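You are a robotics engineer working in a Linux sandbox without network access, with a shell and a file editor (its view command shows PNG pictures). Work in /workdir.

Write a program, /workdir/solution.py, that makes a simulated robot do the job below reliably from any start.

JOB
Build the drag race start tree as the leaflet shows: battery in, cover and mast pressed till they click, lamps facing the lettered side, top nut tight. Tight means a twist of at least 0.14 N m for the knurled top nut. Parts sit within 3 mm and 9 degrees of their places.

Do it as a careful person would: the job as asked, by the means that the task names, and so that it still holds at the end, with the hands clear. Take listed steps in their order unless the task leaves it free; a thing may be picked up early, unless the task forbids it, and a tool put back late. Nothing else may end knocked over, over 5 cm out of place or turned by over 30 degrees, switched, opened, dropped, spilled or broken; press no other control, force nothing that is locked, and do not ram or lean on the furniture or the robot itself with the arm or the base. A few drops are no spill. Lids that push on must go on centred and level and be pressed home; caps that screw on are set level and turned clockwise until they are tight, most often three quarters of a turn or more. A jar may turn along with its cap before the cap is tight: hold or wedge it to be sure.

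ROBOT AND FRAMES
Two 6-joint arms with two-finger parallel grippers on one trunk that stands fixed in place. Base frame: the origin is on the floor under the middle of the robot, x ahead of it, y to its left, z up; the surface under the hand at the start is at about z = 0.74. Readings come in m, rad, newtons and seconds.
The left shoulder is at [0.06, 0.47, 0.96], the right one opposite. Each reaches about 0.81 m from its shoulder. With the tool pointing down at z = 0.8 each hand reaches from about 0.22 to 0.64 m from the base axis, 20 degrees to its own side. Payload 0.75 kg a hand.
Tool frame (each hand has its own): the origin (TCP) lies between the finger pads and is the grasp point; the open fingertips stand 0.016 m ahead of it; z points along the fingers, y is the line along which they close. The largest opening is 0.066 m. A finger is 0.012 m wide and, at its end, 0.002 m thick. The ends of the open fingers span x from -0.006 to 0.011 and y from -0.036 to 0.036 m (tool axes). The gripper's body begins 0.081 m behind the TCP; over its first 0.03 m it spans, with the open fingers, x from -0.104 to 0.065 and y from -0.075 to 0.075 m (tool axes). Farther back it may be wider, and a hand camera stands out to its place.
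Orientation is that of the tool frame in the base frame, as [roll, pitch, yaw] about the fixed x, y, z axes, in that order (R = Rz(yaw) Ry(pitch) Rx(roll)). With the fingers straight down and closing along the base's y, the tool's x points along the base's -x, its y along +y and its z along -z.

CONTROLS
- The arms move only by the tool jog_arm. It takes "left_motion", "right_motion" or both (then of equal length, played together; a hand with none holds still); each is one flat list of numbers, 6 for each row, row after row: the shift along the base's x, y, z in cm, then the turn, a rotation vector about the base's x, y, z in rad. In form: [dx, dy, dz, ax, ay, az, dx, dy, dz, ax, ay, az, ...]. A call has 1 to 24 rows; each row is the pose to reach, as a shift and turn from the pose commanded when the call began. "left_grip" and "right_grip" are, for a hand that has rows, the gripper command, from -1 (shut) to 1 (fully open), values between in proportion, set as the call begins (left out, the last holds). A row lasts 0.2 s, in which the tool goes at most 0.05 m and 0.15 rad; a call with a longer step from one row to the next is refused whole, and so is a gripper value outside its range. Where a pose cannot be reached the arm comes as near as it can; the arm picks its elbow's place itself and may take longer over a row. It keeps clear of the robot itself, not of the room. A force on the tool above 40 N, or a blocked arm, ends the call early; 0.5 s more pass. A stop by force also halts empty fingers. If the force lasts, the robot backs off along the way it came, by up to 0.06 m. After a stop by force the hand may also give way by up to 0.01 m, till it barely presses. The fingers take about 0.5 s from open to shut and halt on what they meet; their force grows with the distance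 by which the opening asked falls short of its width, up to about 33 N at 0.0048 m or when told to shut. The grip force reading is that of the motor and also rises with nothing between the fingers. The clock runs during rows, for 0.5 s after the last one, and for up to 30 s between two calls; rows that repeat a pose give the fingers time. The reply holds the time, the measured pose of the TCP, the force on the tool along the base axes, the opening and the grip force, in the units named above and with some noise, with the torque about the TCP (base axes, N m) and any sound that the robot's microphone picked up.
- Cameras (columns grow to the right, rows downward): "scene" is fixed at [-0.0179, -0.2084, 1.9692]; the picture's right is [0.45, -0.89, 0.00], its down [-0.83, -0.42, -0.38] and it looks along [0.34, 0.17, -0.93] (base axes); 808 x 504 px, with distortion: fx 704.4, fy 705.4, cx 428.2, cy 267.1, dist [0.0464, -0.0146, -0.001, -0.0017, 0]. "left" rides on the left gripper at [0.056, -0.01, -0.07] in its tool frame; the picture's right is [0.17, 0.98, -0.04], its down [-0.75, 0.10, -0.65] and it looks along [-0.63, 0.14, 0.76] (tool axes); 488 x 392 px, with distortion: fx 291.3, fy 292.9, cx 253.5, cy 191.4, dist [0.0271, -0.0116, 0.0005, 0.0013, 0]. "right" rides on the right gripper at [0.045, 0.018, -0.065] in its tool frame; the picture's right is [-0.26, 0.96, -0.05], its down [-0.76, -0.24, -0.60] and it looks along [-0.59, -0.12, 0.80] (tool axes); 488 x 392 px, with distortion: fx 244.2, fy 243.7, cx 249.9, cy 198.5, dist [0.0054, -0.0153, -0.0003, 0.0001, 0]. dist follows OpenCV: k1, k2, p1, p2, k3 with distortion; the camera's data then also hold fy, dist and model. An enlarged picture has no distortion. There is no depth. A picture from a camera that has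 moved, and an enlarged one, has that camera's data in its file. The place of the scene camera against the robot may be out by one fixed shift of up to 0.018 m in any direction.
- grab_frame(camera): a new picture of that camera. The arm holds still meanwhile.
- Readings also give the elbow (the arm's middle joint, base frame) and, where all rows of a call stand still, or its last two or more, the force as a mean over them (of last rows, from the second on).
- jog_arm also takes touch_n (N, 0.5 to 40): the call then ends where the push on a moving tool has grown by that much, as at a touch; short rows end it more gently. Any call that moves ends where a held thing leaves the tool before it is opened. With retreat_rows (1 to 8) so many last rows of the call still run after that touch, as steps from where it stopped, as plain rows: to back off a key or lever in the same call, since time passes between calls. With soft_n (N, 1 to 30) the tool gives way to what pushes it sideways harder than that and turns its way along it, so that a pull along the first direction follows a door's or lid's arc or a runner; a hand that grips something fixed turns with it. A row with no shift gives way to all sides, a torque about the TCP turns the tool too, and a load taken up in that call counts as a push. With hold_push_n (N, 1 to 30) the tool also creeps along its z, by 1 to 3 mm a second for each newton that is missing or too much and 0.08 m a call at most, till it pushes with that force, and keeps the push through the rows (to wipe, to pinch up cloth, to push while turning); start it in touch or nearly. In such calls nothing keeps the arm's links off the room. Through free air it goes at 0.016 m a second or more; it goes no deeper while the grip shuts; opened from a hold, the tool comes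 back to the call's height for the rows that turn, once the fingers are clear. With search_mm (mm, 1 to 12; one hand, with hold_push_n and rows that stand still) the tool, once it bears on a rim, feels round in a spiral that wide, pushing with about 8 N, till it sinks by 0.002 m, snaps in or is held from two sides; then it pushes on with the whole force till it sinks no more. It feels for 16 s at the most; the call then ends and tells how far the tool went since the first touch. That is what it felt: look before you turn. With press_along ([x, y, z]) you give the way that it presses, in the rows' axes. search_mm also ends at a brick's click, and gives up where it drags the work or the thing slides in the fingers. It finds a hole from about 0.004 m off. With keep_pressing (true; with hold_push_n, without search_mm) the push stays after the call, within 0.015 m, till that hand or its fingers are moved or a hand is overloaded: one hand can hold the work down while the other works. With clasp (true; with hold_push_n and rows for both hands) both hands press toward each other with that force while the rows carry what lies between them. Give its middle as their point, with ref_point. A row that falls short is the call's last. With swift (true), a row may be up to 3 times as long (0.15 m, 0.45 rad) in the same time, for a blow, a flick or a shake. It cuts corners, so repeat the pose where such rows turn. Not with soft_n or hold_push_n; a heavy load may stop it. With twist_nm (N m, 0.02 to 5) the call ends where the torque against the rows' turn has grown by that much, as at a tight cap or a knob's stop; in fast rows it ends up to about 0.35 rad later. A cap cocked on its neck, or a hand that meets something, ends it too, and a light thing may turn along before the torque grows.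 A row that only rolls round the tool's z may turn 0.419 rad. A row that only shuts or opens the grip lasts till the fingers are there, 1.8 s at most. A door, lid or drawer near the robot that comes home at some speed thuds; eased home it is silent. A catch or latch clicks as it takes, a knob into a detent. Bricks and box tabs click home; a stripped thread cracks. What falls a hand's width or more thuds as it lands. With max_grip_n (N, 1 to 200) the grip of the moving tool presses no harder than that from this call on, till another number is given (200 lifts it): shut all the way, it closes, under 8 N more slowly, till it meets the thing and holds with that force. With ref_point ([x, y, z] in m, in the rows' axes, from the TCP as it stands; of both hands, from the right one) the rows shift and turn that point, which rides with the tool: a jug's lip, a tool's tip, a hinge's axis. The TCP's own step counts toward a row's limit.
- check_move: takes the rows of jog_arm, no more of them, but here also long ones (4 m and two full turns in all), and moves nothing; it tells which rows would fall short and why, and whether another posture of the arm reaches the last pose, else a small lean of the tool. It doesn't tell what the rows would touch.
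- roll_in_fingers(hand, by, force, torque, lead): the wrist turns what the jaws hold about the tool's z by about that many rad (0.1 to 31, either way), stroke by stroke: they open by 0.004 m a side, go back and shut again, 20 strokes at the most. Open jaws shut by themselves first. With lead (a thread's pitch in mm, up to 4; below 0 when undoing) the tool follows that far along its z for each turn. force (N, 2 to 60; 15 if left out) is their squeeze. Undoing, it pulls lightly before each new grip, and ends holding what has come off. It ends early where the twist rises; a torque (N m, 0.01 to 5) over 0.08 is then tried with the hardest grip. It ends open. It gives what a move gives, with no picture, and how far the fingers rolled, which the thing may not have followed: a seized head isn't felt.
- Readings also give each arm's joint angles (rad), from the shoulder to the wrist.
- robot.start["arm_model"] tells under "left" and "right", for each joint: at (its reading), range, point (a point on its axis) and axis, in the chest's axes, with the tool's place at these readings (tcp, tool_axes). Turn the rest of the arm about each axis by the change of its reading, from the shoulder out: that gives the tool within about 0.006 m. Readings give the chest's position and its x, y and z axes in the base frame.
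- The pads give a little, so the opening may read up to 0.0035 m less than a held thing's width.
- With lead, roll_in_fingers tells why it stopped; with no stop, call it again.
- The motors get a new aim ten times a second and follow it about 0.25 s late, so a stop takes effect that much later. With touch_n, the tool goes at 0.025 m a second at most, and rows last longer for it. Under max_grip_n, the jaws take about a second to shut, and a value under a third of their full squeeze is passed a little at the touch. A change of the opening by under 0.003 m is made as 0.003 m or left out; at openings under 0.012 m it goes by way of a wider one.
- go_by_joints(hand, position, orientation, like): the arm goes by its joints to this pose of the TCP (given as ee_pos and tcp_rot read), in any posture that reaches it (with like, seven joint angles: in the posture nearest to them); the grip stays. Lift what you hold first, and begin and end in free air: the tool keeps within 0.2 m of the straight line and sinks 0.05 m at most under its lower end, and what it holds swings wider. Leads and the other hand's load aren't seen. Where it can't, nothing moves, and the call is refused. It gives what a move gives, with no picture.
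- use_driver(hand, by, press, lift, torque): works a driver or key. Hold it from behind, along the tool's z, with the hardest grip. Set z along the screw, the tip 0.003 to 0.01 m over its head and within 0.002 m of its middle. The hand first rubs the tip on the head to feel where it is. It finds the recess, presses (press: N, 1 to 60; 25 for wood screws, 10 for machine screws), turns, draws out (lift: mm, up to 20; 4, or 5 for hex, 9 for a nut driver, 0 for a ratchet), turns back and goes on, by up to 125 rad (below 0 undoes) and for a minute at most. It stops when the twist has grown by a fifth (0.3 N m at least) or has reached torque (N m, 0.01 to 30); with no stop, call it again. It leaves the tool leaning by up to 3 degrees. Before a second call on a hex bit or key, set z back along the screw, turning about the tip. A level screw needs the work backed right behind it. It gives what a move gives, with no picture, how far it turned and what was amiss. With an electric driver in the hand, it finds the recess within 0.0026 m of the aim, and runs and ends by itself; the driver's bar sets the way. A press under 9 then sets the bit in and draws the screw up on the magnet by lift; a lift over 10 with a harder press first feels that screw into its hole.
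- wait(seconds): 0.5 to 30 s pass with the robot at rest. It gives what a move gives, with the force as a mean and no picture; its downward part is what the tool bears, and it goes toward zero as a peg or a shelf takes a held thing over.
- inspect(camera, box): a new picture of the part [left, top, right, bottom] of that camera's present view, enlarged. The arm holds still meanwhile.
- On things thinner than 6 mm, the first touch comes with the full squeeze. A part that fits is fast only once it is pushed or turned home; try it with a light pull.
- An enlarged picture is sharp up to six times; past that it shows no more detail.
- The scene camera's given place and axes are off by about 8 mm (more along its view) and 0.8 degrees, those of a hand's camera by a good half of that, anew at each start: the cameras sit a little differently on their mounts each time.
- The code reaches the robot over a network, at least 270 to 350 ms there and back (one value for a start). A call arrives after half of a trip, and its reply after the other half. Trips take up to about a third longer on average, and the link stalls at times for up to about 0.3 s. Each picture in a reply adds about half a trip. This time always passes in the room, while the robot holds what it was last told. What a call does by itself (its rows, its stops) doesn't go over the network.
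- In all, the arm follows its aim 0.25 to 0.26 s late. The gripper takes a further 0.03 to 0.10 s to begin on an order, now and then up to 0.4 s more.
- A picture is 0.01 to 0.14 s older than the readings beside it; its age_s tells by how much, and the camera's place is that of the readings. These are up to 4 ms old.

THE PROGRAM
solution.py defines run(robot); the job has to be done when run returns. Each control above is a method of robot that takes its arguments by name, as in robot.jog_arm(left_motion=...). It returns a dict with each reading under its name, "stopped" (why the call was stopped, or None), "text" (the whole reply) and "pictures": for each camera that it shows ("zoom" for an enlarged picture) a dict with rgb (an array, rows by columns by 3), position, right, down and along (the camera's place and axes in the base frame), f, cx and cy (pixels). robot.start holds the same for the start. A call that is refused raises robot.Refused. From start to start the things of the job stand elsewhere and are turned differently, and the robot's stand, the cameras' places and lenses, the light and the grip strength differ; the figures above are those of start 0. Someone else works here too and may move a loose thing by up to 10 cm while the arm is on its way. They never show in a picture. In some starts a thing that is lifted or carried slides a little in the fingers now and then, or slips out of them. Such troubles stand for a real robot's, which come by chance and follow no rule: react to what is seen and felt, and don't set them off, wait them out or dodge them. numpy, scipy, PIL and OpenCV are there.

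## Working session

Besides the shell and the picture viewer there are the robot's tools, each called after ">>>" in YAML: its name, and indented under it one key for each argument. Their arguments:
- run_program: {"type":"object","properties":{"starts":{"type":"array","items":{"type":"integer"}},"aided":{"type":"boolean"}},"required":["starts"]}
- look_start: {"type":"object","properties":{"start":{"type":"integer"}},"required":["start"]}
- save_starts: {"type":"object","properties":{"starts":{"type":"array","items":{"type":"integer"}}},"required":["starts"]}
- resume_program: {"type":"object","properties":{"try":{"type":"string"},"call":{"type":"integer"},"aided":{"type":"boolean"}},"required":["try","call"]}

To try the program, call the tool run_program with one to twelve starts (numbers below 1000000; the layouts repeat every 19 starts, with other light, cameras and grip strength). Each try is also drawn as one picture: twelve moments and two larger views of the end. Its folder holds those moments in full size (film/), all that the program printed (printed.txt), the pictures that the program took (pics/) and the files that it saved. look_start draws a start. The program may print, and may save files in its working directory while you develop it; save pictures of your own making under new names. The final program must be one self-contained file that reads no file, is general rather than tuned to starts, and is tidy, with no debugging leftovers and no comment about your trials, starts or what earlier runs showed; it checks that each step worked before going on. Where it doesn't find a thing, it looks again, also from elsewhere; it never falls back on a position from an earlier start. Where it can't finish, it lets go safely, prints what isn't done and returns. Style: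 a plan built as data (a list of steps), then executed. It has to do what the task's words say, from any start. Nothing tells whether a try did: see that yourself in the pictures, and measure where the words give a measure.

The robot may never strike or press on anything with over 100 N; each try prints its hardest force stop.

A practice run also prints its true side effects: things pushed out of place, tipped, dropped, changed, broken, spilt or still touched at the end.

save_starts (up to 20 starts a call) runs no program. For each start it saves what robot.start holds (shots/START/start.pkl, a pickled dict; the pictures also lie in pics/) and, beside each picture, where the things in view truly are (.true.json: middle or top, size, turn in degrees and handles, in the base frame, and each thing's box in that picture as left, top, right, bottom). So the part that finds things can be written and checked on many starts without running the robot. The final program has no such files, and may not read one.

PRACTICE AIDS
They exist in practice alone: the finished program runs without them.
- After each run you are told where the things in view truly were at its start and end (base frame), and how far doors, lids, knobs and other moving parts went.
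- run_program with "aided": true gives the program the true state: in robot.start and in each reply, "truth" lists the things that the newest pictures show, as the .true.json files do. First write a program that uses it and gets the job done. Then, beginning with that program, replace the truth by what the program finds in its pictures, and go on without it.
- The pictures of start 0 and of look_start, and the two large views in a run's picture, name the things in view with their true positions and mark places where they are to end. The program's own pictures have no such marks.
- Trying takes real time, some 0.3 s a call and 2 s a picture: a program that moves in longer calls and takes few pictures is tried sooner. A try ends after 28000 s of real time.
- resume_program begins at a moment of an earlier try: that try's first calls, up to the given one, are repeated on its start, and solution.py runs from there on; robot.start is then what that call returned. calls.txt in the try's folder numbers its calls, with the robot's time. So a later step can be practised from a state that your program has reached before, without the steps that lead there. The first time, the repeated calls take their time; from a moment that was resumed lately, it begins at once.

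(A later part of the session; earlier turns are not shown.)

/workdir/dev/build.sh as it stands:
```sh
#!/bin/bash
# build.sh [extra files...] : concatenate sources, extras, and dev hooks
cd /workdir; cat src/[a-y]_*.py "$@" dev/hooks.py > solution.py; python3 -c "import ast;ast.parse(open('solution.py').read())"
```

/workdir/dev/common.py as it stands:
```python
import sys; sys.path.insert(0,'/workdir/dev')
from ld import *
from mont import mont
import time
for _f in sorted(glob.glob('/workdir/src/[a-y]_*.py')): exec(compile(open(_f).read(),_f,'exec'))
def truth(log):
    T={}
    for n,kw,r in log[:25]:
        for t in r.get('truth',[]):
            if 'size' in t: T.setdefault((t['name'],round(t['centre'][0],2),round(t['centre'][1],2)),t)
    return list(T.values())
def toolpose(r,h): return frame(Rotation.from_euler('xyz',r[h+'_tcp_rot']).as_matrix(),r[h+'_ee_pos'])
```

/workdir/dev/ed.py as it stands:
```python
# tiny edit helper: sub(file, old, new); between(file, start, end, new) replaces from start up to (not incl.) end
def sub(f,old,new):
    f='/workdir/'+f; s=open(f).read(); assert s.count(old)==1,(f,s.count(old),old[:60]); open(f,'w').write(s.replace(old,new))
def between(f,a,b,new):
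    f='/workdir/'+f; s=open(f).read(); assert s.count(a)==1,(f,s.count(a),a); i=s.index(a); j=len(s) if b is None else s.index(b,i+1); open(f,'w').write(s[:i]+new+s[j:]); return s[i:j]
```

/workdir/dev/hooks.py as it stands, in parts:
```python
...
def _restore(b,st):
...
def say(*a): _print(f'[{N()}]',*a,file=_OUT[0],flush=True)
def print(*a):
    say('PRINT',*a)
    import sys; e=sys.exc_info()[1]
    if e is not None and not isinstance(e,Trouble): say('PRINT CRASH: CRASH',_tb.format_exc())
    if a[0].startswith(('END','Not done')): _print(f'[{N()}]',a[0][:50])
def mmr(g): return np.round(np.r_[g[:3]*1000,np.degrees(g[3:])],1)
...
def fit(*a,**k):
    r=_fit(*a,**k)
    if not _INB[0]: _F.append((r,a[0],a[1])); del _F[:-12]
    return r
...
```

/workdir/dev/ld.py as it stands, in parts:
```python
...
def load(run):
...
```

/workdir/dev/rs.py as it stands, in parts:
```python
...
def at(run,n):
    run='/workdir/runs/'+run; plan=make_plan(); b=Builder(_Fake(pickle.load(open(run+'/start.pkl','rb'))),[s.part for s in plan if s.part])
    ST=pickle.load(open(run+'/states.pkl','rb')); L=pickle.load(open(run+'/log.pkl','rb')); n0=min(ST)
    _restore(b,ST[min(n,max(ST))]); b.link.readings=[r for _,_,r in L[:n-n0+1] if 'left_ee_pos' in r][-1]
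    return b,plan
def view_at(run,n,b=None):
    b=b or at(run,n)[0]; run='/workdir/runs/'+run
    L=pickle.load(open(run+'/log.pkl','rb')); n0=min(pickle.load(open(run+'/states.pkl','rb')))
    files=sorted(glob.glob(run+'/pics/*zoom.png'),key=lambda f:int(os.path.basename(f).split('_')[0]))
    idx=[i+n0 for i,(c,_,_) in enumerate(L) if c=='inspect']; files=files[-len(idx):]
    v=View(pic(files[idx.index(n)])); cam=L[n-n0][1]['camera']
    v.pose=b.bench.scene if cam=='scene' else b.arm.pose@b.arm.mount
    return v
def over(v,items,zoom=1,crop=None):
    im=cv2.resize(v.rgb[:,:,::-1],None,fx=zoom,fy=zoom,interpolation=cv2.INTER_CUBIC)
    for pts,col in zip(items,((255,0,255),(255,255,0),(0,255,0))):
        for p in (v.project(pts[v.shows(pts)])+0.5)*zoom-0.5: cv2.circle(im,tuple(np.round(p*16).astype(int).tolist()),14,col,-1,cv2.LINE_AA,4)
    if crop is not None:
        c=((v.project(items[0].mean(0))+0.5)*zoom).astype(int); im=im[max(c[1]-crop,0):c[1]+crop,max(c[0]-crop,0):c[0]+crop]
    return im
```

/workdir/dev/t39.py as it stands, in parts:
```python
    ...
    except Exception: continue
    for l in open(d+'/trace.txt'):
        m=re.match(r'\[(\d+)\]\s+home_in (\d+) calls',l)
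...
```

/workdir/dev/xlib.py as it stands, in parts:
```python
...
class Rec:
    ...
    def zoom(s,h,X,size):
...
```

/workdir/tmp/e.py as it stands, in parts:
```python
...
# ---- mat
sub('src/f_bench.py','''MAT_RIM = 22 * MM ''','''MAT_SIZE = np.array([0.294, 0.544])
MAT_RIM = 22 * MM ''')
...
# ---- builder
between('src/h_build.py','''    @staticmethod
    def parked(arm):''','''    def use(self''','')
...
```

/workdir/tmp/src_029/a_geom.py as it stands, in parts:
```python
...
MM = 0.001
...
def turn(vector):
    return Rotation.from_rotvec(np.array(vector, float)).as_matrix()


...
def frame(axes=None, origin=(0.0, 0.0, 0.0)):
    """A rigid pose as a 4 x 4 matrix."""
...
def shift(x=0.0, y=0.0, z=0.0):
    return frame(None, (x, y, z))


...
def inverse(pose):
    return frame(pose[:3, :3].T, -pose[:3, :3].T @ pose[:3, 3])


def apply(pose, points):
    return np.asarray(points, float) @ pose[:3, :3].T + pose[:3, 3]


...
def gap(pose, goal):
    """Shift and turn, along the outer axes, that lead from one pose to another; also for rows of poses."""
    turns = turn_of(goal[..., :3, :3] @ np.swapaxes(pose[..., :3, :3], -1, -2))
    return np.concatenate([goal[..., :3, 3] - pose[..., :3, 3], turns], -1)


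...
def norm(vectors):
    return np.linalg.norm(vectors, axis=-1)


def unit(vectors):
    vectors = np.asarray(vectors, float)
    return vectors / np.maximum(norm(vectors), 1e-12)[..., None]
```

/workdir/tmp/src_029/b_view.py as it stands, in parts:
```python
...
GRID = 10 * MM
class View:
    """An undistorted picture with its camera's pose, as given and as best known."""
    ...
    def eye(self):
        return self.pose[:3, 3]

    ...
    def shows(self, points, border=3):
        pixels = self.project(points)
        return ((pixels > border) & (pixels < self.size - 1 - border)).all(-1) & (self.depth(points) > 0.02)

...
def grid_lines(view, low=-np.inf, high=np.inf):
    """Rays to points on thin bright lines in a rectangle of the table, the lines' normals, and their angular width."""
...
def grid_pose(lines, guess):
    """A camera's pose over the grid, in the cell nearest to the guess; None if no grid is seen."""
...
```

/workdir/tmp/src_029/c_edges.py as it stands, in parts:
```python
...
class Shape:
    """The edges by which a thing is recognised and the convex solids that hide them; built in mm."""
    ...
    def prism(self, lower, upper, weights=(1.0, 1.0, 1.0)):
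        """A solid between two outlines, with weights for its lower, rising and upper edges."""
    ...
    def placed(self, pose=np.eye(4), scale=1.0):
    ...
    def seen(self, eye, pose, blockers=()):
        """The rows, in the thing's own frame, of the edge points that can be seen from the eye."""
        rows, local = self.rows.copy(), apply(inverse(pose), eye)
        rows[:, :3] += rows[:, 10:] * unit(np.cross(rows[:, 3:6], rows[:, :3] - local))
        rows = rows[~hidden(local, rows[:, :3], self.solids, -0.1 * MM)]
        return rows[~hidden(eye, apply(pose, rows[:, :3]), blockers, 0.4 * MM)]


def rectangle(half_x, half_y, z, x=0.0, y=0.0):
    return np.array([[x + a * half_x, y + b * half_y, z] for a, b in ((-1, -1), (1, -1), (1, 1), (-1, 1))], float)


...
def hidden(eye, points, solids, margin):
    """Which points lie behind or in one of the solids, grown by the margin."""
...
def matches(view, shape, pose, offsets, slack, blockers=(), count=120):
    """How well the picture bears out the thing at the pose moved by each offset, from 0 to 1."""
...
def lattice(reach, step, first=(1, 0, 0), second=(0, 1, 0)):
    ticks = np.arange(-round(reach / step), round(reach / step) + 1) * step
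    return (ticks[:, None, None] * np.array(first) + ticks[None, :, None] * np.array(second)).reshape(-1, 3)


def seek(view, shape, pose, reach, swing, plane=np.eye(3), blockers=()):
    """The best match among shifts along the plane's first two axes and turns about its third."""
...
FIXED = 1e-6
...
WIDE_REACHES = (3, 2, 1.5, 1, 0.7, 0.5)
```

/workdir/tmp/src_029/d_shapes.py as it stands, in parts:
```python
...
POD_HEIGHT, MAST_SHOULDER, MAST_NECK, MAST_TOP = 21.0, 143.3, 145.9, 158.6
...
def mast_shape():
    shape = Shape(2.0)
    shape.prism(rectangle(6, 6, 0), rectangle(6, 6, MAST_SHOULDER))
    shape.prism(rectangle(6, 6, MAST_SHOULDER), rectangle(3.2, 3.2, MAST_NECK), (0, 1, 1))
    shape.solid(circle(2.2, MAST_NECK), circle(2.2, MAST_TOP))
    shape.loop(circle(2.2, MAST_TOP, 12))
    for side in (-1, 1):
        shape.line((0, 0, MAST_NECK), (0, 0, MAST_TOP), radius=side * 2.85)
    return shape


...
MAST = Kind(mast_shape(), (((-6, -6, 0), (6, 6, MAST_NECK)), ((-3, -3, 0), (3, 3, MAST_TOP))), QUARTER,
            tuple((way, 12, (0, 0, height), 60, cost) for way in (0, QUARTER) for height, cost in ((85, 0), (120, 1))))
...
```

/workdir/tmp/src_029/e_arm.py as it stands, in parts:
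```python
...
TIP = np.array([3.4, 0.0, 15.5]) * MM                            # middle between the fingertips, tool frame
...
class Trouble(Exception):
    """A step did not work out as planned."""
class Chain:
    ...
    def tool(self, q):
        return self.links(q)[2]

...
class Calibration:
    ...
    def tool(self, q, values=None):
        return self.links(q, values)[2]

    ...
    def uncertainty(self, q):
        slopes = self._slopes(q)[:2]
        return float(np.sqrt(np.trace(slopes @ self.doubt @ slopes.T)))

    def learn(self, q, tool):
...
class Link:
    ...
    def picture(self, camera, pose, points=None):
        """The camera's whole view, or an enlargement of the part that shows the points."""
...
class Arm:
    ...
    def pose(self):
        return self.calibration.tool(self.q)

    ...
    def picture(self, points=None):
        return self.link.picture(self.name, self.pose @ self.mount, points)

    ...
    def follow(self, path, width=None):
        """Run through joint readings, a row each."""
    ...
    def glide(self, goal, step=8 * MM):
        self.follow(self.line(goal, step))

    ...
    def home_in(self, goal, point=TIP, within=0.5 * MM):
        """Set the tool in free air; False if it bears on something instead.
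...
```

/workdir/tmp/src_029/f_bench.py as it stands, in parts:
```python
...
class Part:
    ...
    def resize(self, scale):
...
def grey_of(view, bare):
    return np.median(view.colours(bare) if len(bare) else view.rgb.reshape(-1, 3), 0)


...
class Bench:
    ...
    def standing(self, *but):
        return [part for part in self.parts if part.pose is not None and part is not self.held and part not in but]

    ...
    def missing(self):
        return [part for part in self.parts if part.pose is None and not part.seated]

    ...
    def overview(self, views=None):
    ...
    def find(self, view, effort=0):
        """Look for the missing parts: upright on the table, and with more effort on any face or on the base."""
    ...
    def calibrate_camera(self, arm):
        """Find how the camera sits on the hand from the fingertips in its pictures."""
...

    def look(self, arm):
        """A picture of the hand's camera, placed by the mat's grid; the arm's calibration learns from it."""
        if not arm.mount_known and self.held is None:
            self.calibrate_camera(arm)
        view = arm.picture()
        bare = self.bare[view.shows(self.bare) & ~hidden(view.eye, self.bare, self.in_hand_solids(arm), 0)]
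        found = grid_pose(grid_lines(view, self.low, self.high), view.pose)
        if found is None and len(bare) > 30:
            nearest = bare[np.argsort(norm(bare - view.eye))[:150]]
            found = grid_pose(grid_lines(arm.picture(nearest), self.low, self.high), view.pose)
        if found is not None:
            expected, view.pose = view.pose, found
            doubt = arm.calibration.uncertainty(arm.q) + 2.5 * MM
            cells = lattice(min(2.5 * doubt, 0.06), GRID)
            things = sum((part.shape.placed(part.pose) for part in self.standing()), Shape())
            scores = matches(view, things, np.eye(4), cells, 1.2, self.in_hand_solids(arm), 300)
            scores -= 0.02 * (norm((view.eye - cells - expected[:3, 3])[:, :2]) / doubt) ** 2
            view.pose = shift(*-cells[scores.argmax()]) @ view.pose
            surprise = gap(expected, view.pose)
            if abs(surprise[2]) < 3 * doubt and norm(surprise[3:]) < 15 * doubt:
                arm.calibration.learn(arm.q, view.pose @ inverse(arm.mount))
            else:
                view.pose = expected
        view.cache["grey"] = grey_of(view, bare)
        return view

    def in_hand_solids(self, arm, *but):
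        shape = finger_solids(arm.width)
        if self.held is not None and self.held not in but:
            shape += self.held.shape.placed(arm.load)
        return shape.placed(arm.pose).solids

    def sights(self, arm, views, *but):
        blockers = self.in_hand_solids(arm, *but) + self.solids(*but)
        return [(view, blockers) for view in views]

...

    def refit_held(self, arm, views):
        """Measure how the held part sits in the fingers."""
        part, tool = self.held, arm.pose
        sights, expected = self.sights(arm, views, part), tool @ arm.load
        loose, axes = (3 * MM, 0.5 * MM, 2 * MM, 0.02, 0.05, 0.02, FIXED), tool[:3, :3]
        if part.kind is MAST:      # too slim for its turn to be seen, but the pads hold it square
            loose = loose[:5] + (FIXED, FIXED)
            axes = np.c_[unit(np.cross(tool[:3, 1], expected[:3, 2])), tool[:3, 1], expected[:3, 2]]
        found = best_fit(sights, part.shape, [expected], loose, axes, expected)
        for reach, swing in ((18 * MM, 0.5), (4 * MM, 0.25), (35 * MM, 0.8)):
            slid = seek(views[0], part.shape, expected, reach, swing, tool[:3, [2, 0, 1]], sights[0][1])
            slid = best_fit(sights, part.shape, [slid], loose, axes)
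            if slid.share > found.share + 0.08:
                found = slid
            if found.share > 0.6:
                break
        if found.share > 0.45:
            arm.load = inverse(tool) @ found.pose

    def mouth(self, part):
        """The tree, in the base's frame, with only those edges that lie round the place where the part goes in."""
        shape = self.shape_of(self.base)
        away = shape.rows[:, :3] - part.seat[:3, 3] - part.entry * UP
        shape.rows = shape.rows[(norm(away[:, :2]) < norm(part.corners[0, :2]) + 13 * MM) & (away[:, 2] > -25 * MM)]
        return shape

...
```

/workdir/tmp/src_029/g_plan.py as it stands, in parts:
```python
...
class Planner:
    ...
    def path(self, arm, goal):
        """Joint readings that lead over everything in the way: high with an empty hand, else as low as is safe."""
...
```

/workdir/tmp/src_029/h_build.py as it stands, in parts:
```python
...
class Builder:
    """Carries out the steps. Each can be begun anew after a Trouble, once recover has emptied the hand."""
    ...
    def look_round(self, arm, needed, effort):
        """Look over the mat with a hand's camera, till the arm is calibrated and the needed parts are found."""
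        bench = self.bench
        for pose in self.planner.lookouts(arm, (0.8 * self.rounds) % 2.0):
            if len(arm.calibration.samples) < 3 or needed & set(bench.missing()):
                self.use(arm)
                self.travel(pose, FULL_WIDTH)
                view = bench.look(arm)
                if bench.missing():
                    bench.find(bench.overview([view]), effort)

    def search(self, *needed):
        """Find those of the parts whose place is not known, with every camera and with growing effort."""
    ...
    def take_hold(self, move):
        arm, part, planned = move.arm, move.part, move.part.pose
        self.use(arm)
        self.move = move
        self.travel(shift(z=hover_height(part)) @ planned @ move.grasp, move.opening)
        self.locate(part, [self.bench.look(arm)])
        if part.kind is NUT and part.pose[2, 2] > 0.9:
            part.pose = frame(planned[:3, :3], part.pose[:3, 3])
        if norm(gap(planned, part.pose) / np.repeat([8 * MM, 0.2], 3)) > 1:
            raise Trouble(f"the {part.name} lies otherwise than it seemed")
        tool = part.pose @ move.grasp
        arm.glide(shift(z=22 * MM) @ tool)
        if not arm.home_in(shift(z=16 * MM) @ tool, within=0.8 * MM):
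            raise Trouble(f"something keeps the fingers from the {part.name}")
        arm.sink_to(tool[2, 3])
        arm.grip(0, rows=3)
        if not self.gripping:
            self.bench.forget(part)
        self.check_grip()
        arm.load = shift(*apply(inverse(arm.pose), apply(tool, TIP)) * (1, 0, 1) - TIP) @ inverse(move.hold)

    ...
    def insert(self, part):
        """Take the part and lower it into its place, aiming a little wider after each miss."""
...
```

```bash
cd /workdir && cat > dev/t40.py <<'E'
exec(open('/workdir/dev/rs.py').read())
run=sys.argv[1]; ims=[]
for n in map(int,sys.argv[2:]):
    b,plan=at(run,n-1); arm=b.arm; B=b.bench; view=view_at(run,n,b); exp=view.pose
    found=grid_pose(grid_lines(view,B.low,B.high),view.pose)
    if found is None: print(n,'none'); continue
    view.pose=found
    cells=lattice(0.06,GRID); things=sum((p.shape.placed(p.pose) for p in B.standing()),Shape())
    sc=matches(view,things,np.eye(4),cells,1.2,B.in_hand_solids(arm),300); o=np.argsort(-sc)[:4]
    print(n,mmr(gap(exp,found)),[(tuple((cells[k,:2]*1000).round().astype(int).tolist()),round(float(sc[k]),2)) for k in o],'median %.2f'%np.median(sc))
    view.pose=shift(*-cells[o[0]])@found
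    ims.append(cv2.resize(over(view,[things.seen(view.eye,np.eye(4),B.in_hand_solids(arm))[:,:3],B.bare]),(488,392)))
cv2.imwrite('tmp/a.png',np.hstack(ims[:3]))
E
OMP_NUM_THREADS=1 python3 dev/t40.py 029_start206 32 34 37 49 64 69 77
```

```text
32 [ 1.7 -4.4  0.7  8.3  1.5 -1.3] [((10, 20), 0.47), ((10, 10), 0.4), ((10, 30), 0.38), ((0, 10), 0.33)] median 0.14
34 [-1.6 -3.4 17.9 -4.8 -0.7 -0.5] [((10, -30), 0.78), ((10, -20), 0.35), ((10, -40), 0.34), ((0, -30), 0.3)] median 0.13
37 [ -2.    4.9 -22.2  -5.9  -0.8  -0.5] [((20, -30), 0.71), ((20, -20), 0.29), ((20, -40), 0.26), ((10, -30), 0.25)] median 0.10
49 [-1.5 -4.5  1.1  0.4 -0.2  0.1] [((20, -30), 0.62), ((-50, 30), 0.23), ((20, -20), 0.21), ((20, -40), 0.19)] median 0.09
64 [-0.5  0.2 -0.1 -0.  -0.   0.1] [((20, -30), 0.6), ((-50, 30), 0.21), ((20, -20), 0.21), ((20, -40), 0.2)] median 0.09
69 [0.8 0.5 0.5 0.  0.  0. ] [((20, -30), 0.41), ((0, 0), 0.26), ((0, -10), 0.22), ((-40, 30), 0.22)] median 0.08
77 [ 4.   2.5 -1.2 -0.2  0.3 -0. ] [((20, -30), 0.43), ((20, -10), 0.34), ((20, -20), 0.34), ((40, 60), 0.32)] median 0.08
```

View /workdir/tmp/a.png

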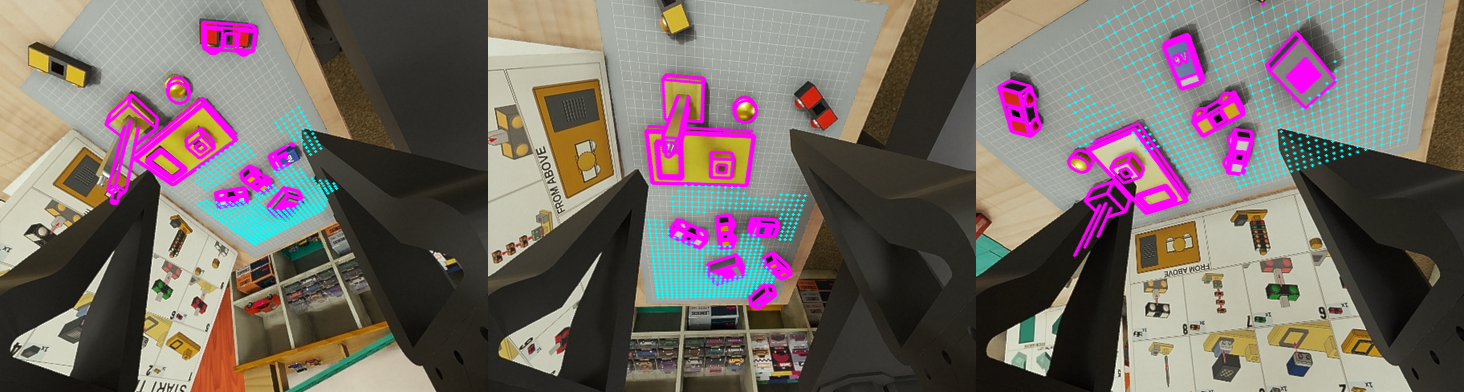

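```bash
cd /workdir && cat > dev/t41.py <<'E'
exec(open('/workdir/dev/rs.py').read())
import re
out=[]
for d in sys.argv[1:]:
    run=os.path.basename(d); ST=pickle.load(open(d+'/states.pkl','rb')); L=pickle.load(open(d+'/log.pkl','rb'))
    files=sorted(glob.glob(d+'/pics/*zoom.png'),key=lambda f:int(os.path.basename(f).split('_')[0])); idx=[i for i,(c,_,_) in enumerate(L) if c=='inspect']
    b,_=at(run,0)
    for l in open(d+'/trace.txt'):
        m=re.match(r'\[(\d+)\]\s+learn',l)
        if not m: continue
        n=int(m.group(1))
        if n not in ST or L[n][1]['box'][2]-L[n][1]['box'][0]<480: continue
        _restore(b,ST[n]); b.link.readings=[r for _,_,r in L[:n+1] if 'left_ee_pos' in r][-1]; B=b.bench; arm=b.arm
        if arm is None or arm.name!=L[n][1]['camera']: continue
        view=View(pic(files[idx.index(n)])); view.pose=arm.pose@arm.mount
        cells=lattice(0.06,GRID); things=sum((p.shape.placed(p.pose) for p in B.standing()),Shape())
        sc=matches(view,things,np.eye(4),cells,1.2,B.in_hand_solids(arm),300); k=norm(cells).argmin()
        out.append((round(float(np.delete(sc,k).max()-sc[k]),2),round(float(sc[k]),2),run,n))
out.sort(reverse=True); print(len(out),out[:12]); print(np.percentile([o[1] for o in out],[0,1,5,50]),np.percentile([o[0]+o[1] for o in out],[50,95,99,100]))
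E
(OMP_NUM_THREADS=1 python3 dev/t41.py runs/029_start2{18,19,21,23,26} > tmp/o1 2>&1 &  OMP_NUM_THREADS=1 python3 dev/t41.py runs/029_start2{30,36,37,38} runs/028_start215 > tmp/o2 2>&1; wait); cat tmp/o1 tmp/o2
```

```text
332 [(0.12, 0.74, '029_start219', 438), (0.08, 0.73, '029_start219', 372), (-0.14, 0.56, '029_start221', 330), (-0.17, 0.59, '029_start221', 590), (-0.18, 0.88, '029_start218', 288), (-0.25, 0.61, '029_start226', 641), (-0.26, 0.59, '029_start226', 672), (-0.27, 0.78, '029_start219', 283), (-0.27, 0.75, '029_start223', 465), (-0.28, 0.63, '029_start226', 559), (-0.29, 0.67, '029_start219', 838), (-0.3, 0.67, '029_start221', 352)]
[0.56 0.62 0.69 0.79] [0.31 0.42 0.5  0.86]
314 [(0.0, 0.0, '029_start238', 445), (-0.12, 0.58, '028_start215', 304), (-0.15, 0.5, '028_start215', 643), (-0.24, 0.8, '029_start236', 462), (-0.24, 0.79, '029_start236', 521), (-0.24, 0.63, '029_start230', 650), (-0.25, 0.74, '029_start238', 57), (-0.25, 0.7, '029_start236', 568), (-0.27, 0.7, '029_start236', 606), (-0.27, 0.7, '029_start236', 409), (-0.28, 0.83, '029_start236', 48), (-0.29, 0.78, '029_start230', 437)]
[0.   0.58 0.67 0.79] [0.32 0.43 0.51 0.56]
```

```bash
cd /workdir && python3 - <<'E'
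import sys; sys.path.insert(0,'dev')
from ed import *
between('src/f_bench.py','''    def look(self, arm):''','''    def in_hand_solids''','''    def look(self, arm):
        """A picture of the hand's camera, placed by the mat's grid."""
        if not arm.mount_known and self.held is None:
            self.calibrate_camera(arm)
        view, mat = arm.picture(), (self.low - self.unseen, self.high + self.unseen)
        bare = self.bare[view.shows(self.bare) & ~hidden(view.eye, self.bare, self.in_hand_solids(arm), 0)]
        found = grid_pose(grid_lines(view, *mat), view.pose)
        if found is None and len(bare) > 30:
            nearest = bare[np.argsort(norm(bare - view.eye))[:150]]
            found = grid_pose(grid_lines(arm.picture(nearest), *mat), view.pose)
        if found is not None:
            self._take_bearing(arm, view, found)
        view.cache["grey"] = grey_of(view, bare)
        return view

    def _take_bearing(self, arm, view, over_grid):
        """Tell the grid's cell by the things in view, and let the arm's calibration learn from the camera's pose."""
        expected, view.pose = view.pose, over_grid
        doubt = arm.calibration.uncertainty(arm.q) + 2.5 * MM
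        things, blockers = sum((part.shape.placed(part.pose) for part in self.standing()), Shape()), self.in_hand_solids(arm)
        crowded = view.shows(things.seen(view.eye, np.eye(4), blockers)[:, :3]).sum() > 800
        cells = lattice(0.06 if crowded else min(2.5 * doubt, 0.06), GRID)
        scores = matches(view, things, np.eye(4), cells, 1.2, blockers, 300)
        best = np.argmax(scores - np.minimum(0.02 * (norm((view.eye - cells - expected[:3, 3])[:, :2]) / doubt) ** 2, 0.3))
        view.pose = shift(*-cells[best]) @ over_grid
        surprise = gap(expected, view.pose)
        if norm(surprise[:2]) > 5 * doubt or abs(surprise[2]) > 3 * doubt or norm(surprise[3:]) > 15 * doubt:
            if not crowded or scores[best] < 0.55:
                view.pose = expected
                return
            arm.calibration.samples.clear()
        arm.calibration.learn(arm.q, view.pose @ inverse(arm.mount))

''')
sub('src/h_build.py','''                view = bench.look(arm)
                if bench.missing():
                    bench.find(bench.overview([view]), effort)
''','''                bench.find(bench.overview([bench.look(arm)]), effort)
''')
E
sed -i 's/grid_lines(view,B.low,B.high)/grid_lines(view,B.low-B.unseen,B.high+B.unseen)/; s/median %.2f.%np.median(sc))/median %.2f'"'"'%np.median(sc),view.shows(things.seen(view.eye,np.eye(4),B.in_hand_solids(arm))[:,:3]).sum())/' dev/t40.py; OMP_NUM_THREADS=1 python3 dev/t40.py 029_start206 32 34 49 69;  dev/tq 029_start226 180 235 | grep -v learn
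```

```text
32 [ 1.1 -1.8 18.6  3.1  0.1 -2.1] [((20, -10), 0.79), ((10, -10), 0.34), ((20, -20), 0.33), ((30, -10), 0.31)] median 0.13 3026
34 [-1.3 -2.8 16.4 -4.7 -0.6 -0.4] [((10, -30), 0.8), ((10, -20), 0.36), ((10, -40), 0.34), ((0, -30), 0.29)] median 0.13 3742
49 [-1.5 -4.5  1.1  0.4 -0.2  0.1] [((20, -30), 0.62), ((-50, 30), 0.23), ((20, -20), 0.21), ((20, -40), 0.19)] median 0.09 723
69 [0.8 0.5 0.5 0.  0.  0. ] [((20, -30), 0.41), ((0, 0), 0.26), ((0, -10), 0.22), ((-40, 30), 0.22)] median 0.08 988
[183] refit amber pod True 0.86/297 [2.2 0.5 -0. -0. -0. 0.]
[183] SEARCH
[183] PICK white pod right w58 tilt19L cost16.8
[187] refit white pod True 0.83/312 [0. -0.1 0. 0. 0. -0.]
[196] home_in 8 calls [1.5 0.4 3. 0.1 -0.1 0.]
[196] PRINT bring the base within reach: something keeps the fingers from the white pod
[199] SEARCH
[199] PICK white pod right w58 tilt19L cost16.8
[201] refit white pod True 0.83/312 [-6.4 6. 0. 0. 0. 4.]
[201] PRINT bring the base within reach: the white pod lies otherwise than it seemed
[204] SEARCH
[204] PICK white pod right w58 tilt19L cost16.3
[206] refit white pod True 0.82/312 [-0. 0. 0. 0. -0. 0.]
[213] home_in 6 calls [0.9 1.4 1.8 0.2 -0.2 -0.2]
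[213] PRINT bring the base within reach: something keeps the fingers from the white pod
[216] SEARCH
[216] PICK white pod right w58 tilt19L cost16.3
[218] refit white pod True 0.85/312 [-5.2 1.3 0. -0. 0. 2.1]
[220] home_in 1 calls [0.2 -0.3 0.6 0.2 0.4 0.2]
[222] gripped w 61.6 32.5
[223] SETDOWN white pod [8.3 -78.9 -0. -0. 0. -154.6]
[227] held white pod 0.79/303 0.79/304 [0.6 -1.9 -1.1 8.6 0.1 0.2]
[230] home_in 2 calls [0.1 -0.2 1.6 -0.2 0.1 -0.1]
[235] refit white pod True 0.84/312 [-1.3 -0.5 0. 0. 0. -0.4]
[235] SEARCH
[235] PICK nut right w27 tilt0 cost4.3
```

```bash
cd /workdir && python3 - <<'E'
import sys; sys.path.insert(0,'dev')
from ed import *
sub('src/h_build.py','''        arm.glide(shift(z=22 * MM) @ tool)
        if not arm.home_in(shift(z=16 * MM) @ tool, within=0.8 * MM):
''','''        clear = shift(z=16 * MM + abs(tool[2, 1]) * move.opening / 2) @ tool
        arm.glide(shift(z=6 * MM) @ clear)
        if not arm.home_in(clear, within=0.8 * MM):
''')
E
dev/tq 029_start237 120 200 | grep -v -e learn -e home_in | head -30; dev/tq 029_start218 60 160 | grep -v -e learn -e home_in | head -50;  dev/tq 029_start218 410 520 | grep -v -e learn | head -70
```

```text
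[124] gripped w 20.8 32.8
[125] SETDOWN amber pod [-90.3 -188.7 0. 0. -0. -126.7]
[129] held amber pod 0.88/215 0.89/214 [1. -0.4 -2. 1. -0.1 -0.]
[136] refit amber pod True 0.92/311 [-1.9 0.2 -0. 0. -0. -0.4]
[136] SEARCH
[136] PICK white pod left w22 tilt0 cost3.9
[143] refit white pod True 0.91/301 [0.1 0.1 -0. -0. 0. -0.1]
[147] gripped w 20.8 33.0
[148] SETDOWN white pod [4. 61. 0. 0. 0. 146.6]
[151] held white pod 0.94/255 0.94/255 [-0.4 0.2 0. -0.1 -0. 0.2]
[158] refit white pod True 0.96/299 [-1.2 -0.6 0. -0. -0. -0.]
[158] SEARCH
[158] PRINT bring the base within reach: no way was found to move the nut
[161] SEARCH
[170] cand nut 0.98/74
[170] find: missing [] scale 0.993
[170] find: missing [] scale 0.993
[170] PICK nut left w26 tilt15 cost9.0
[174] refit nut True 0.89/65 [0.5 -0.1 -0. 0. 0. -3.]
[182] gripped w 25.2 33.5
[183] SETDOWN nut [-164.5 -55.3 0. 0. 0. -29.9]
[185] held nut 0.93/53 0.80/50 [-0.5 0.2 -0.1 -0.3 0.2 -0.1]
[192] refit nut True 0.90/64 [-0.5 0.1 -0. -0. 0. -0.5]
[192] SEARCH
[192] PICK base left w28 tilt0 cost1.0
[196] refit base True 0.89/484 [0. -0.5 -0. 0. 0. -0.1]
[60] held battery 0.85/193 0.85/193 [-0. 0.1 -0.2 0.2 0.5 -0.1]
[67] refit battery True 0.86/220 [-0.8 -0.2 -0. 0. 0. -0.3]
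[67] SEARCH
[67] PICK green pod left w22 tilt0 cost3.8
[70] refit green pod True 0.90/299 [-0.2 0. -0. 0. 0. -0.]
[75] gripped w 20.8 26.7
[76] PRINT bring the base within reach: the left arm was stopped: stopped in row 10 (left hand): the held thing left the tool
[80] SEARCH
[93] cand green pod 0.92/306
[93] find: missing [] scale 0.992
[93] find: missing [] scale 0.992
[93] PICK green pod left w22 tilt0 cost3.8
[96] refit green pod True 0.89/312 [-0.2 0. -0. 0. 0. 0.1]
[106] gripped w 20.5 26.5
[107] SETDOWN green pod [-49.3 12.7 0. -0. -0. 28.4]
[109] held green pod 0.92/270 0.92/270 [-0.3 0.2 0.6 -0. -0.4 0.]
[116] refit green pod True 0.91/299 [1.4 1. -0. -0. 0. -0.]
[116] SEARCH
[116] PICK amber pod left w22 tilt0 cost5.0
[119] refit amber pod True 0.86/304 [0.1 -0. 0. 0. 0. 0.]
[125] gripped w 21.0 27.4
[126] SETDOWN amber pod [-11.2 212.9 -0. 0. -0. 161.]
[129] held amber pod 0.93/258 0.93/259 [-0.1 0.3 2.7 -0.3 3.7 0.]
[136] refit amber pod True 0.90/313 [0.2 -1.3 -0. -0. 0. -0.7]
[136] SEARCH
[136] PICK amber pod left w22 tilt15 cost8.2
[139] refit amber pod True 0.93/312 [0.2 0.2 -0. 0. 0. 0.]
[144] gripped w 21.0 26.7
[145] SETDOWN amber pod [-120.3 -108.9 0. -0. -0. -6.7]
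[146] PRINT bring the base within reach: the left arm was stopped: stopped in row 5 (left hand): the held thing left the tool
[150] SEARCH
[410] press 16 [1.4 0.7 24.] F [2.6 -4.6 19.8] w 0.0
[411] !jog_arm: None | heard: snap
[411] press 22 [1.3 0.8 22.8] F [-4.2 5.3 22.3] w 0.0
[414] ===== press the mast in till it clicks t=1028
[414] SEARCH
[414] PICK mast right w12 tilt15 cost7.1
[421] refit mast True 0.80/291 [0.4 -0. 0. -0. 0. -0.7]
[425] home_in 3 calls [-0.7 0.3 0.7 -0.4 0.1 0.]
[427] gripped w 10.7 27.5
[431] held mast 0.52/318 0.47/307 0.47/307 0.47/307 [6.8 1.2 -1.7 -0.1 2.1 0.]
[431] refit base True 0.91/700 [-0.3 -0.1 -0. -0. -0. 0.1]
[431] mouth 0.96/218 [0. 0. -0.]
[435] home_in 3 calls [-0.4 -0. -1.9 0. -0.1 0.2]
[436] lower [1.6 4.6 20.4 0.9 -0.4 0.1] F [8.4 12.4 9.3] w 10.7
[437] WIGGLE [1. 1.8 20.7 0.3 -0.3 0.3] F [-1.8 -1.7 5.1] w 10.7
[438] WIGGLE [0.6 -1.3 20.7 -0.5 -0.2 0.3] F [-4.4 -7.1 3.4] w 10.7
[443] held mast 0.83/300 0.83/300 [-10.4 -0.1 3.3 -0.5 -5.6 0.2]
[443] refit base True 0.91/689 [0. 0.1 -0. -0. 0. 0.]
[443] mouth 0.92/218 [0. 0. -0.]
[443] PRINT press the mast in till it clicks: the mast has slid in the fingers
[445] SETDOWN mast [0. 0. 0. 0. 0. 0.]
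[447] held mast 0.83/212 0.83/212 [-0.2 -0.2 0.3 0.1 0.1 -0.]
[450] home_in 2 calls [-0.1 0.4 1.2 0. 0. 0.2]
[455] refit mast True 0.89/295 [-0.1 0.2 0. -0. 0. 0.1]
[455] SEARCH
[455] PICK mast right w12 tilt15 cost6.3
[457] refit mast True 0.80/287 [0.1 -0. 0. -0. 0. -0.1]
[459] home_in 1 calls [-0.5 0.6 -1.8 -0.1 0.2 0.3]
[462] gripped w 10.7 27.1
[466] held mast 0.77/300 0.77/300 [-0.7 -1.2 -0.1 0.7 -0.9 -0.2]
[466] refit base True 0.92/700 [0.1 -0. -0. -0. -0. -0.1]
[466] mouth 0.96/218 [-0. 0. -0.]
[479] home_in 12 calls [0.4 0.3 0.5 0.1 0.1 -0.2]
[480] lower [0.8 -0.6 10.9 -0.1 0.1 -0.3] F [5. 7.4 3.1] w 10.7
[481] lower [0.3 -0.6 6.7 -0.1 0.2 -0.4] F [6.9 9.1 2.8] w 10.7
[482] lower [0.4 -0.3 6.2 -0. 0.2 -0.4] F [3. 1.5 4.] w 10.7
[483] WIGGLE [-0.5 -3.9 2.6 -0.8 0.4 -0.2] F [-2.9 -4.9 2.6] w 10.7
[484] lower [0.1 -2.6 1. -0.6 0.2 -0.3] F [-1.1 -2.1 6.5] w 10.7
[485] press 6 [0.1 -2.7 1.3 -0.5 0.2 -0.3] F [4.1 6.4 7.3] w 10.7
[490] refit base True 0.91/848 [-0.1 -0.2 -0. -0. -0. 0.1]
[490] SEAT mast 0.75/492 [-0.8 -1.6 -0.1 -0.9 0.4 -0.8]
[490] PRESSHOME
[496] refit base True 0.62/453 [-0.2 0.1 0. -0. 0. -0.1]
[500] home_in 3 calls [0.4 0.5 1.2 0.1 -0.1 -0.1]
[503] !jog_arm: None | heard: snap
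[503] press 10 [1.2 -0.8 148.2] F [1.9 -4.6 14.2] w 4.0
[506] ===== slide on lamp pod 1 (red) t=1271
[506] SEARCH
[506] PICK red pod right w22 tilt0 cost7.6
[512] refit red pod True 0.88/278 [0.3 0.1 -0. 0. 0. -0.]
[516] home_in 3 calls [0. -0.3 1.1 0.1 -0.1 0.3]
[518] gripped w 21.0 27.0
[519] SETDOWN red pod [-77.5 117.2 0. -0. 0. -117.6]
```

```bash
cd /workdir && cat > dev/t38b.py <<'E'
exec(open('/workdir/dev/rs.py').read())
run='029_start218'; ims=[]
for n in (431,):
    b,plan=at(run,n); views=[view_at(run,n-1,b),view_at(run,n,b)]
    part=b.bench.held; tool=b.arm.pose; sights=b.bench.sights(b.arm,views,part)
    l1=b.arm.load; l0=at(run,n-1)[0].arm.load; expected=tool@l0
    loose=(3 * MM, 0.5 * MM, 2 * MM, 0.02, 0.05, FIXED, FIXED)
    axes = np.c_[unit(np.cross(tool[:3, 1], expected[:3, 2])), tool[:3, 1], expected[:3, 2]]
    R=[]
    for a in np.arange(-0.1,0.11,0.025):
        for s in (-0.015,0,0.015):
            st=tool@shift(*TIP)@frame(turn((s,a,0)))@shift(*-TIP)@l0
            f=fit(sights,part.shape,st,loose,axes,reaches=WIDE_REACHES)
            R.append((f.share,f.count,a,s,mmr(gap(l0,inverse(tool)@f.pose)),f.pose))
    R.sort(key=lambda e:-e[0])
    for r in R[:12]: print(n,'%.2f %d %.3f %.3f'%r[:4],r[4])
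    for v,bl in sights:
        ims.append(cv2.resize(over(v,[apply(p,part.shape.seen(v.eye,p,bl)[:,:3]) for p in (tool@l1,R[0][5])]),(610,490)))
cv2.imwrite('tmp/a.png',np.hstack(ims))
E
OMP_NUM_THREADS=1 python3 dev/t38b.py
```

```text
431 0.73 299 -0.025 0.000 [-2.3 -1.7  0.1  1.  -1.8 -0.3]
431 0.73 303 -0.050 0.015 [-2.4 -1.8  0.5  1.2 -2.2 -0.1]
431 0.73 302 -0.025 0.015 [-2.4 -1.8  0.4  1.2 -2.1 -0.1]
431 0.73 302 -0.000 0.015 [-2.4 -1.8  0.4  1.2 -2.1 -0.1]
431 0.73 303 -0.050 0.000 [-2.4 -1.7  0.5  1.1 -2.1 -0.3]
431 0.72 302 0.025 0.015 [-2.4 -1.8  0.3  1.2 -2.  -0.1]
431 0.72 306 -0.075 0.015 [-2.4 -1.8  0.7  1.1 -2.3 -0.1]
431 0.71 296 -0.000 0.000 [-1.8 -1.6  0.2  0.9 -1.3 -0.2]
431 0.70 296 0.050 0.015 [-1.6 -1.6  0.1  1.  -1.1 -0. ]
431 0.62 288 0.075 0.015 [-1.1 -1.6  0.5  0.8 -0.1  0. ]
431 0.60 282 0.100 0.015 [-0.6 -1.5  0.5  0.7  1.4  0.1]
431 0.56 281 0.050 0.000 [ 1.5 -0.6 -0.1 -0.3  2.9  0.1]
```

View /workdir/tmp/a.png

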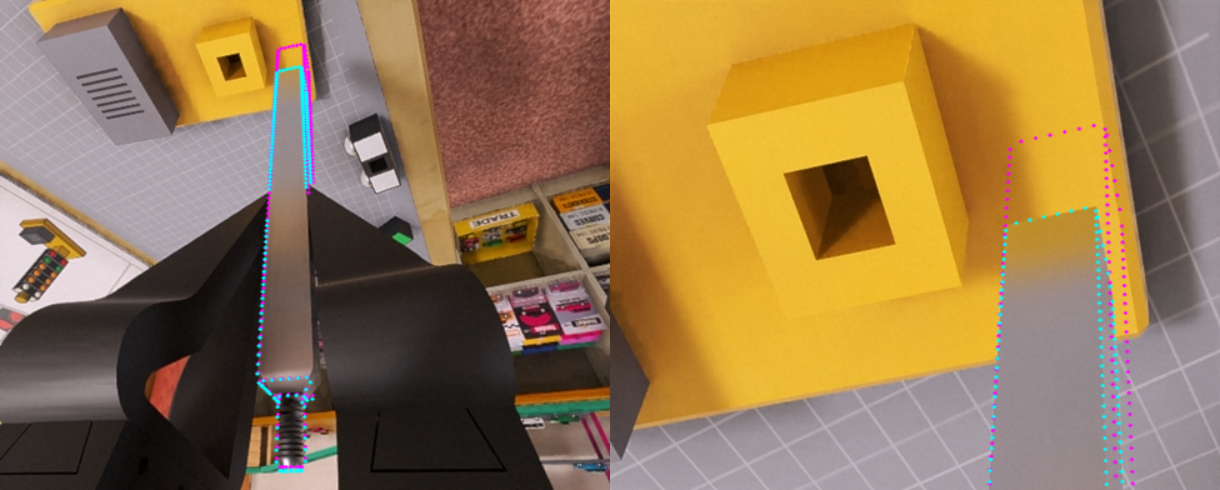

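```bash
cd /workdir && python3 - <<'E'
import sys; sys.path.insert(0,'dev')
from ed import *
between('src/f_bench.py','''    def refit_held(self''','''    def mouth(self''','''    def refit_held(self, arm, views):
        """Measure how the held part sits in the fingers."""
        part, tool = self.held, arm.pose
        sights, starts = self.sights(arm, views, part), [tool @ arm.load]
        loose, axes = (3 * MM, 0.5 * MM, 2 * MM, 0.02, 0.05, 0.02, FIXED), tool[:3, :3]
        if part.kind is MAST:      # too slim for its turn to be seen, and so long that a slight lean matters
            loose = loose[:5] + (FIXED, FIXED)
            axes = np.c_[unit(np.cross(tool[:3, 1], starts[0][:3, 2])), tool[:3, 1], starts[0][:3, 2]]
            starts += [tool @ frame(turn((lean, 0, 0)), TIP) @ shift(*-TIP) @ arm.load for lean in (-0.018, 0.018)]
        found = best_fit(sights, part.shape, starts, loose, axes, starts[0])
        for reach, swing in ((18 * MM, 0.5), (4 * MM, 0.25), (35 * MM, 0.8)):
            slid = [seek(views[0], part.shape, start, reach, swing, tool[:3, [2, 0, 1]], sights[0][1]) for start in starts]
            slid = best_fit(sights, part.shape, slid, loose, axes)
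            if slid.share > found.share + 0.08:
                found = slid
            if found.share > 0.6:
                break
        if found.share > 0.45:
            arm.load = inverse(tool) @ found.pose

''')
sub('src/d_shapes.py','shape.prism(rectangle(6, 6, 0), rectangle(6, 6, MAST_SHOULDER))','shape.prism(rectangle(6, 6, 0), rectangle(6, 6, MAST_SHOULDER), (3, 1, 1))')
E
cat > dev/t38.py <<'E'
exec(open('/workdir/dev/rs.py').read())
import re
_bf=best_fit; S=[]
def best_fit(*a,**k):
    r=_bf(*a,**k); S.append(r.share); return r
for d in sorted(glob.glob('/workdir/runs/02[789]_start*')):
  run=os.path.basename(d)
  for l in open(d+'/trace.txt'):
    m=re.match(r'\[(\d+)\]\s+held mast (.*?) \[',l)
    if not m: continue
    n=int(m.group(1)); b,plan=at(run,n)
    try: views=[view_at(run,n-1,b),view_at(run,n,b)]
    except ValueError: views=[view_at(run,n,b)]
    l1=b.arm.load; b.arm.load=at(run,n-1)[0].arm.load; S.clear()
    b.bench.refit_held(b.arm,views); g=mmr(gap(l1,b.arm.load))
    print(run[2:],n,m.group(2),'%.2f'%max(S),g if np.abs(g[:3]).max()>0.5 else '')
E
OMP_NUM_THREADS=1 python3 dev/t38.py
```

```text
7_start204 215 0.83/349 0.83/349 0.84 
7_start205 233 0.82/371 0.82/374 0.85 
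7_start207 261 0.79/276 0.86/311 0.86 [ 1.  -0.1 12.4  0.1 -0.2  0. ]
7_start207 286 0.08/274 0.41/222 0.61 [ 17.3  -0.2 -38.8   0.3  19.4  -0.2]
7_start207 303 0.07/269 0.39/216 0.50 [ 24.4   0.9 -22.1  -0.6  19.   -0. ]
7_start207 317 0.29/266 0.87/229 0.89 
7_start208 371 0.91/342 0.91/344 0.92 
7_start211 206 0.87/369 0.84/371 0.85 [ 0.2  0.  -0.6 -0.1  0.3  0. ]
7_start212 226 0.79/336 0.79/345 0.80 
7_start217 218 0.84/356 0.85/356 0.85 
7_start220 262 0.89/283 0.89/283 0.90 
8_start208 162 0.90/348 0.92/350 0.94 
8_start209 236 0.79/377 0.39/226 0.80 
8_start210 156 0.77/308 0.78/309 0.79 
8_start213 154 0.72/185 0.74/182 0.73 
8_start214 171 0.73/318 0.70/316 0.75 
8_start215 167 0.89/280 0.89/280 0.91 
8_start216 211 0.85/303 0.85/303 0.86 
9_start218 431 0.52/318 0.47/307 0.47/307 0.47/307 0.78 [-9.1 -2.9  1.8  1.2 -4.  -0.3]
9_start218 443 0.83/300 0.83/300 0.84 
9_start218 447 0.83/212 0.83/212 0.87 
9_start218 466 0.77/300 0.77/300 0.79 
9_start219 236 0.84/370 0.87/376 0.87 
9_start221 118 0.93/284 0.95/287 0.94 
9_start223 160 0.81/308 0.78/323 0.84 
9_start226 375 0.66/262 0.64/262 0.68 
9_start230 228 0.81/310 0.82/314 0.84 
9_start236 252 0.81/357 0.83/358 0.85 
9_start237 340 0.77/228 0.80/221 0.83 [-0.2  0.1 -0.6 -0.1  0.1  0. ]
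9_start238 265 0.81/362 0.80/363 0.81 
```

```bash
cd /workdir && cat > dev/e_drop.py <<'E'

# practice only: let parts fall to exercise the recovery
import os as _o, re as _re
_DROPS={221:'battery:1 cover:1 mast:0.5',230:'battery:0.5 cover:0.5 mast:0.3',223:'mast:0.2 red:1',210:'mast:1 red:0.5',
        213:'red:0.6 green:1 nut:0.5',214:'red:1 green:0.4 nut:1',215:'red:0.3 green:0.8 nut:0.3',208:'mast:0.7 red:0.8'}
_m=_re.search(r'start(\d+)',_o.getcwd()); _D=dict(e.split(':') for e in _DROPS.get(int(_m.group(1)) if _m else 0,'mast:0.5 red:1').split())
_travel=Builder.travel
def _tr(s,goal,width=None):
    h=s.bench.held
    if h is not None and s.move.fits and h.name.split()[0] in _D:
        path=s.planner.path(s.arm,goal); k=max(1,int(len(path)*float(_D.pop(h.name.split()[0]))))
        s.arm.follow(path[:k]); say('PRINT x: DROP',h.name,np.round((s.arm.pose@s.arm.load)[:3,3]*1000))
        s.arm.follow(path[k:k+2] if k<len(path) else path[-1:],s.arm.width+8*MM); raise Trouble('dropped')
    _travel(s,goal,width)
Builder.travel=_tr
_md=Builder.mark_done
class _Stop(BaseException): pass
def _mk(s,p):
    _md(s,p)
    if not _D: raise _Stop
Builder.mark_done=_mk
_run0=run
def run(robot):
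    try: _run0(robot)
    except _Stop: say('PRINT x: ALL RECOVERED')
E
dev/build.sh dev/e_drop.py; grep -rn "getcwd" dev/*.py | head -3; cat runs/029_start221/printed.txt | head -3
```

```text
dev/e_drop.py:6:_m=_re.search(r'start(\d+)',_o.getcwd()); _D=dict(e.split(':') for e in _DROPS.get(int(_m.group(1)) if _m else 0,'mast:0.5 red:1').split())
dev/x1.py:3:    print(os.getcwd())
[593] END real 1946 s cpu 135 s
```

```bash
cd /workdir && python3 - <<'E'
import pickle,glob,sys
sys.path.insert(0,'dev')
from ed import *
K={s:[round(float(x),3) for x in pickle.load(open(sorted(glob.glob(f'runs/0*_start{s}/start.pkl'))[-1],'rb'))['left_ee_pos']] for s in (221,230,223,210,213,214,215,208)}
print(K)
between('dev/e_drop.py','_m=_re','_travel=',f"_K={K}; _D={{}}\n")
sub('dev/e_drop.py','''    try: _run0(robot)''','''    _D.update(e.split(':') for e in _DROPS[min(_K,key=lambda k:norm(np.array(_K[k])-robot.start['left_ee_pos']))].split())
    try: _run0(robot)''')
E
dev/build.sh dev/e_drop.py
```

```text
{221: [0.352, 0.016, 0.978], 230: [0.373, 0.188, 1.002], 223: [0.283, 0.06, 1.053], 210: [0.283, 0.06, 1.047], 213: [0.309, 0.173, 1.081], 214: [0.352, -0.014, 0.952], 215: [0.286, -0.029, 0.956], 208: [0.358, 0.278, 1.051]}
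```

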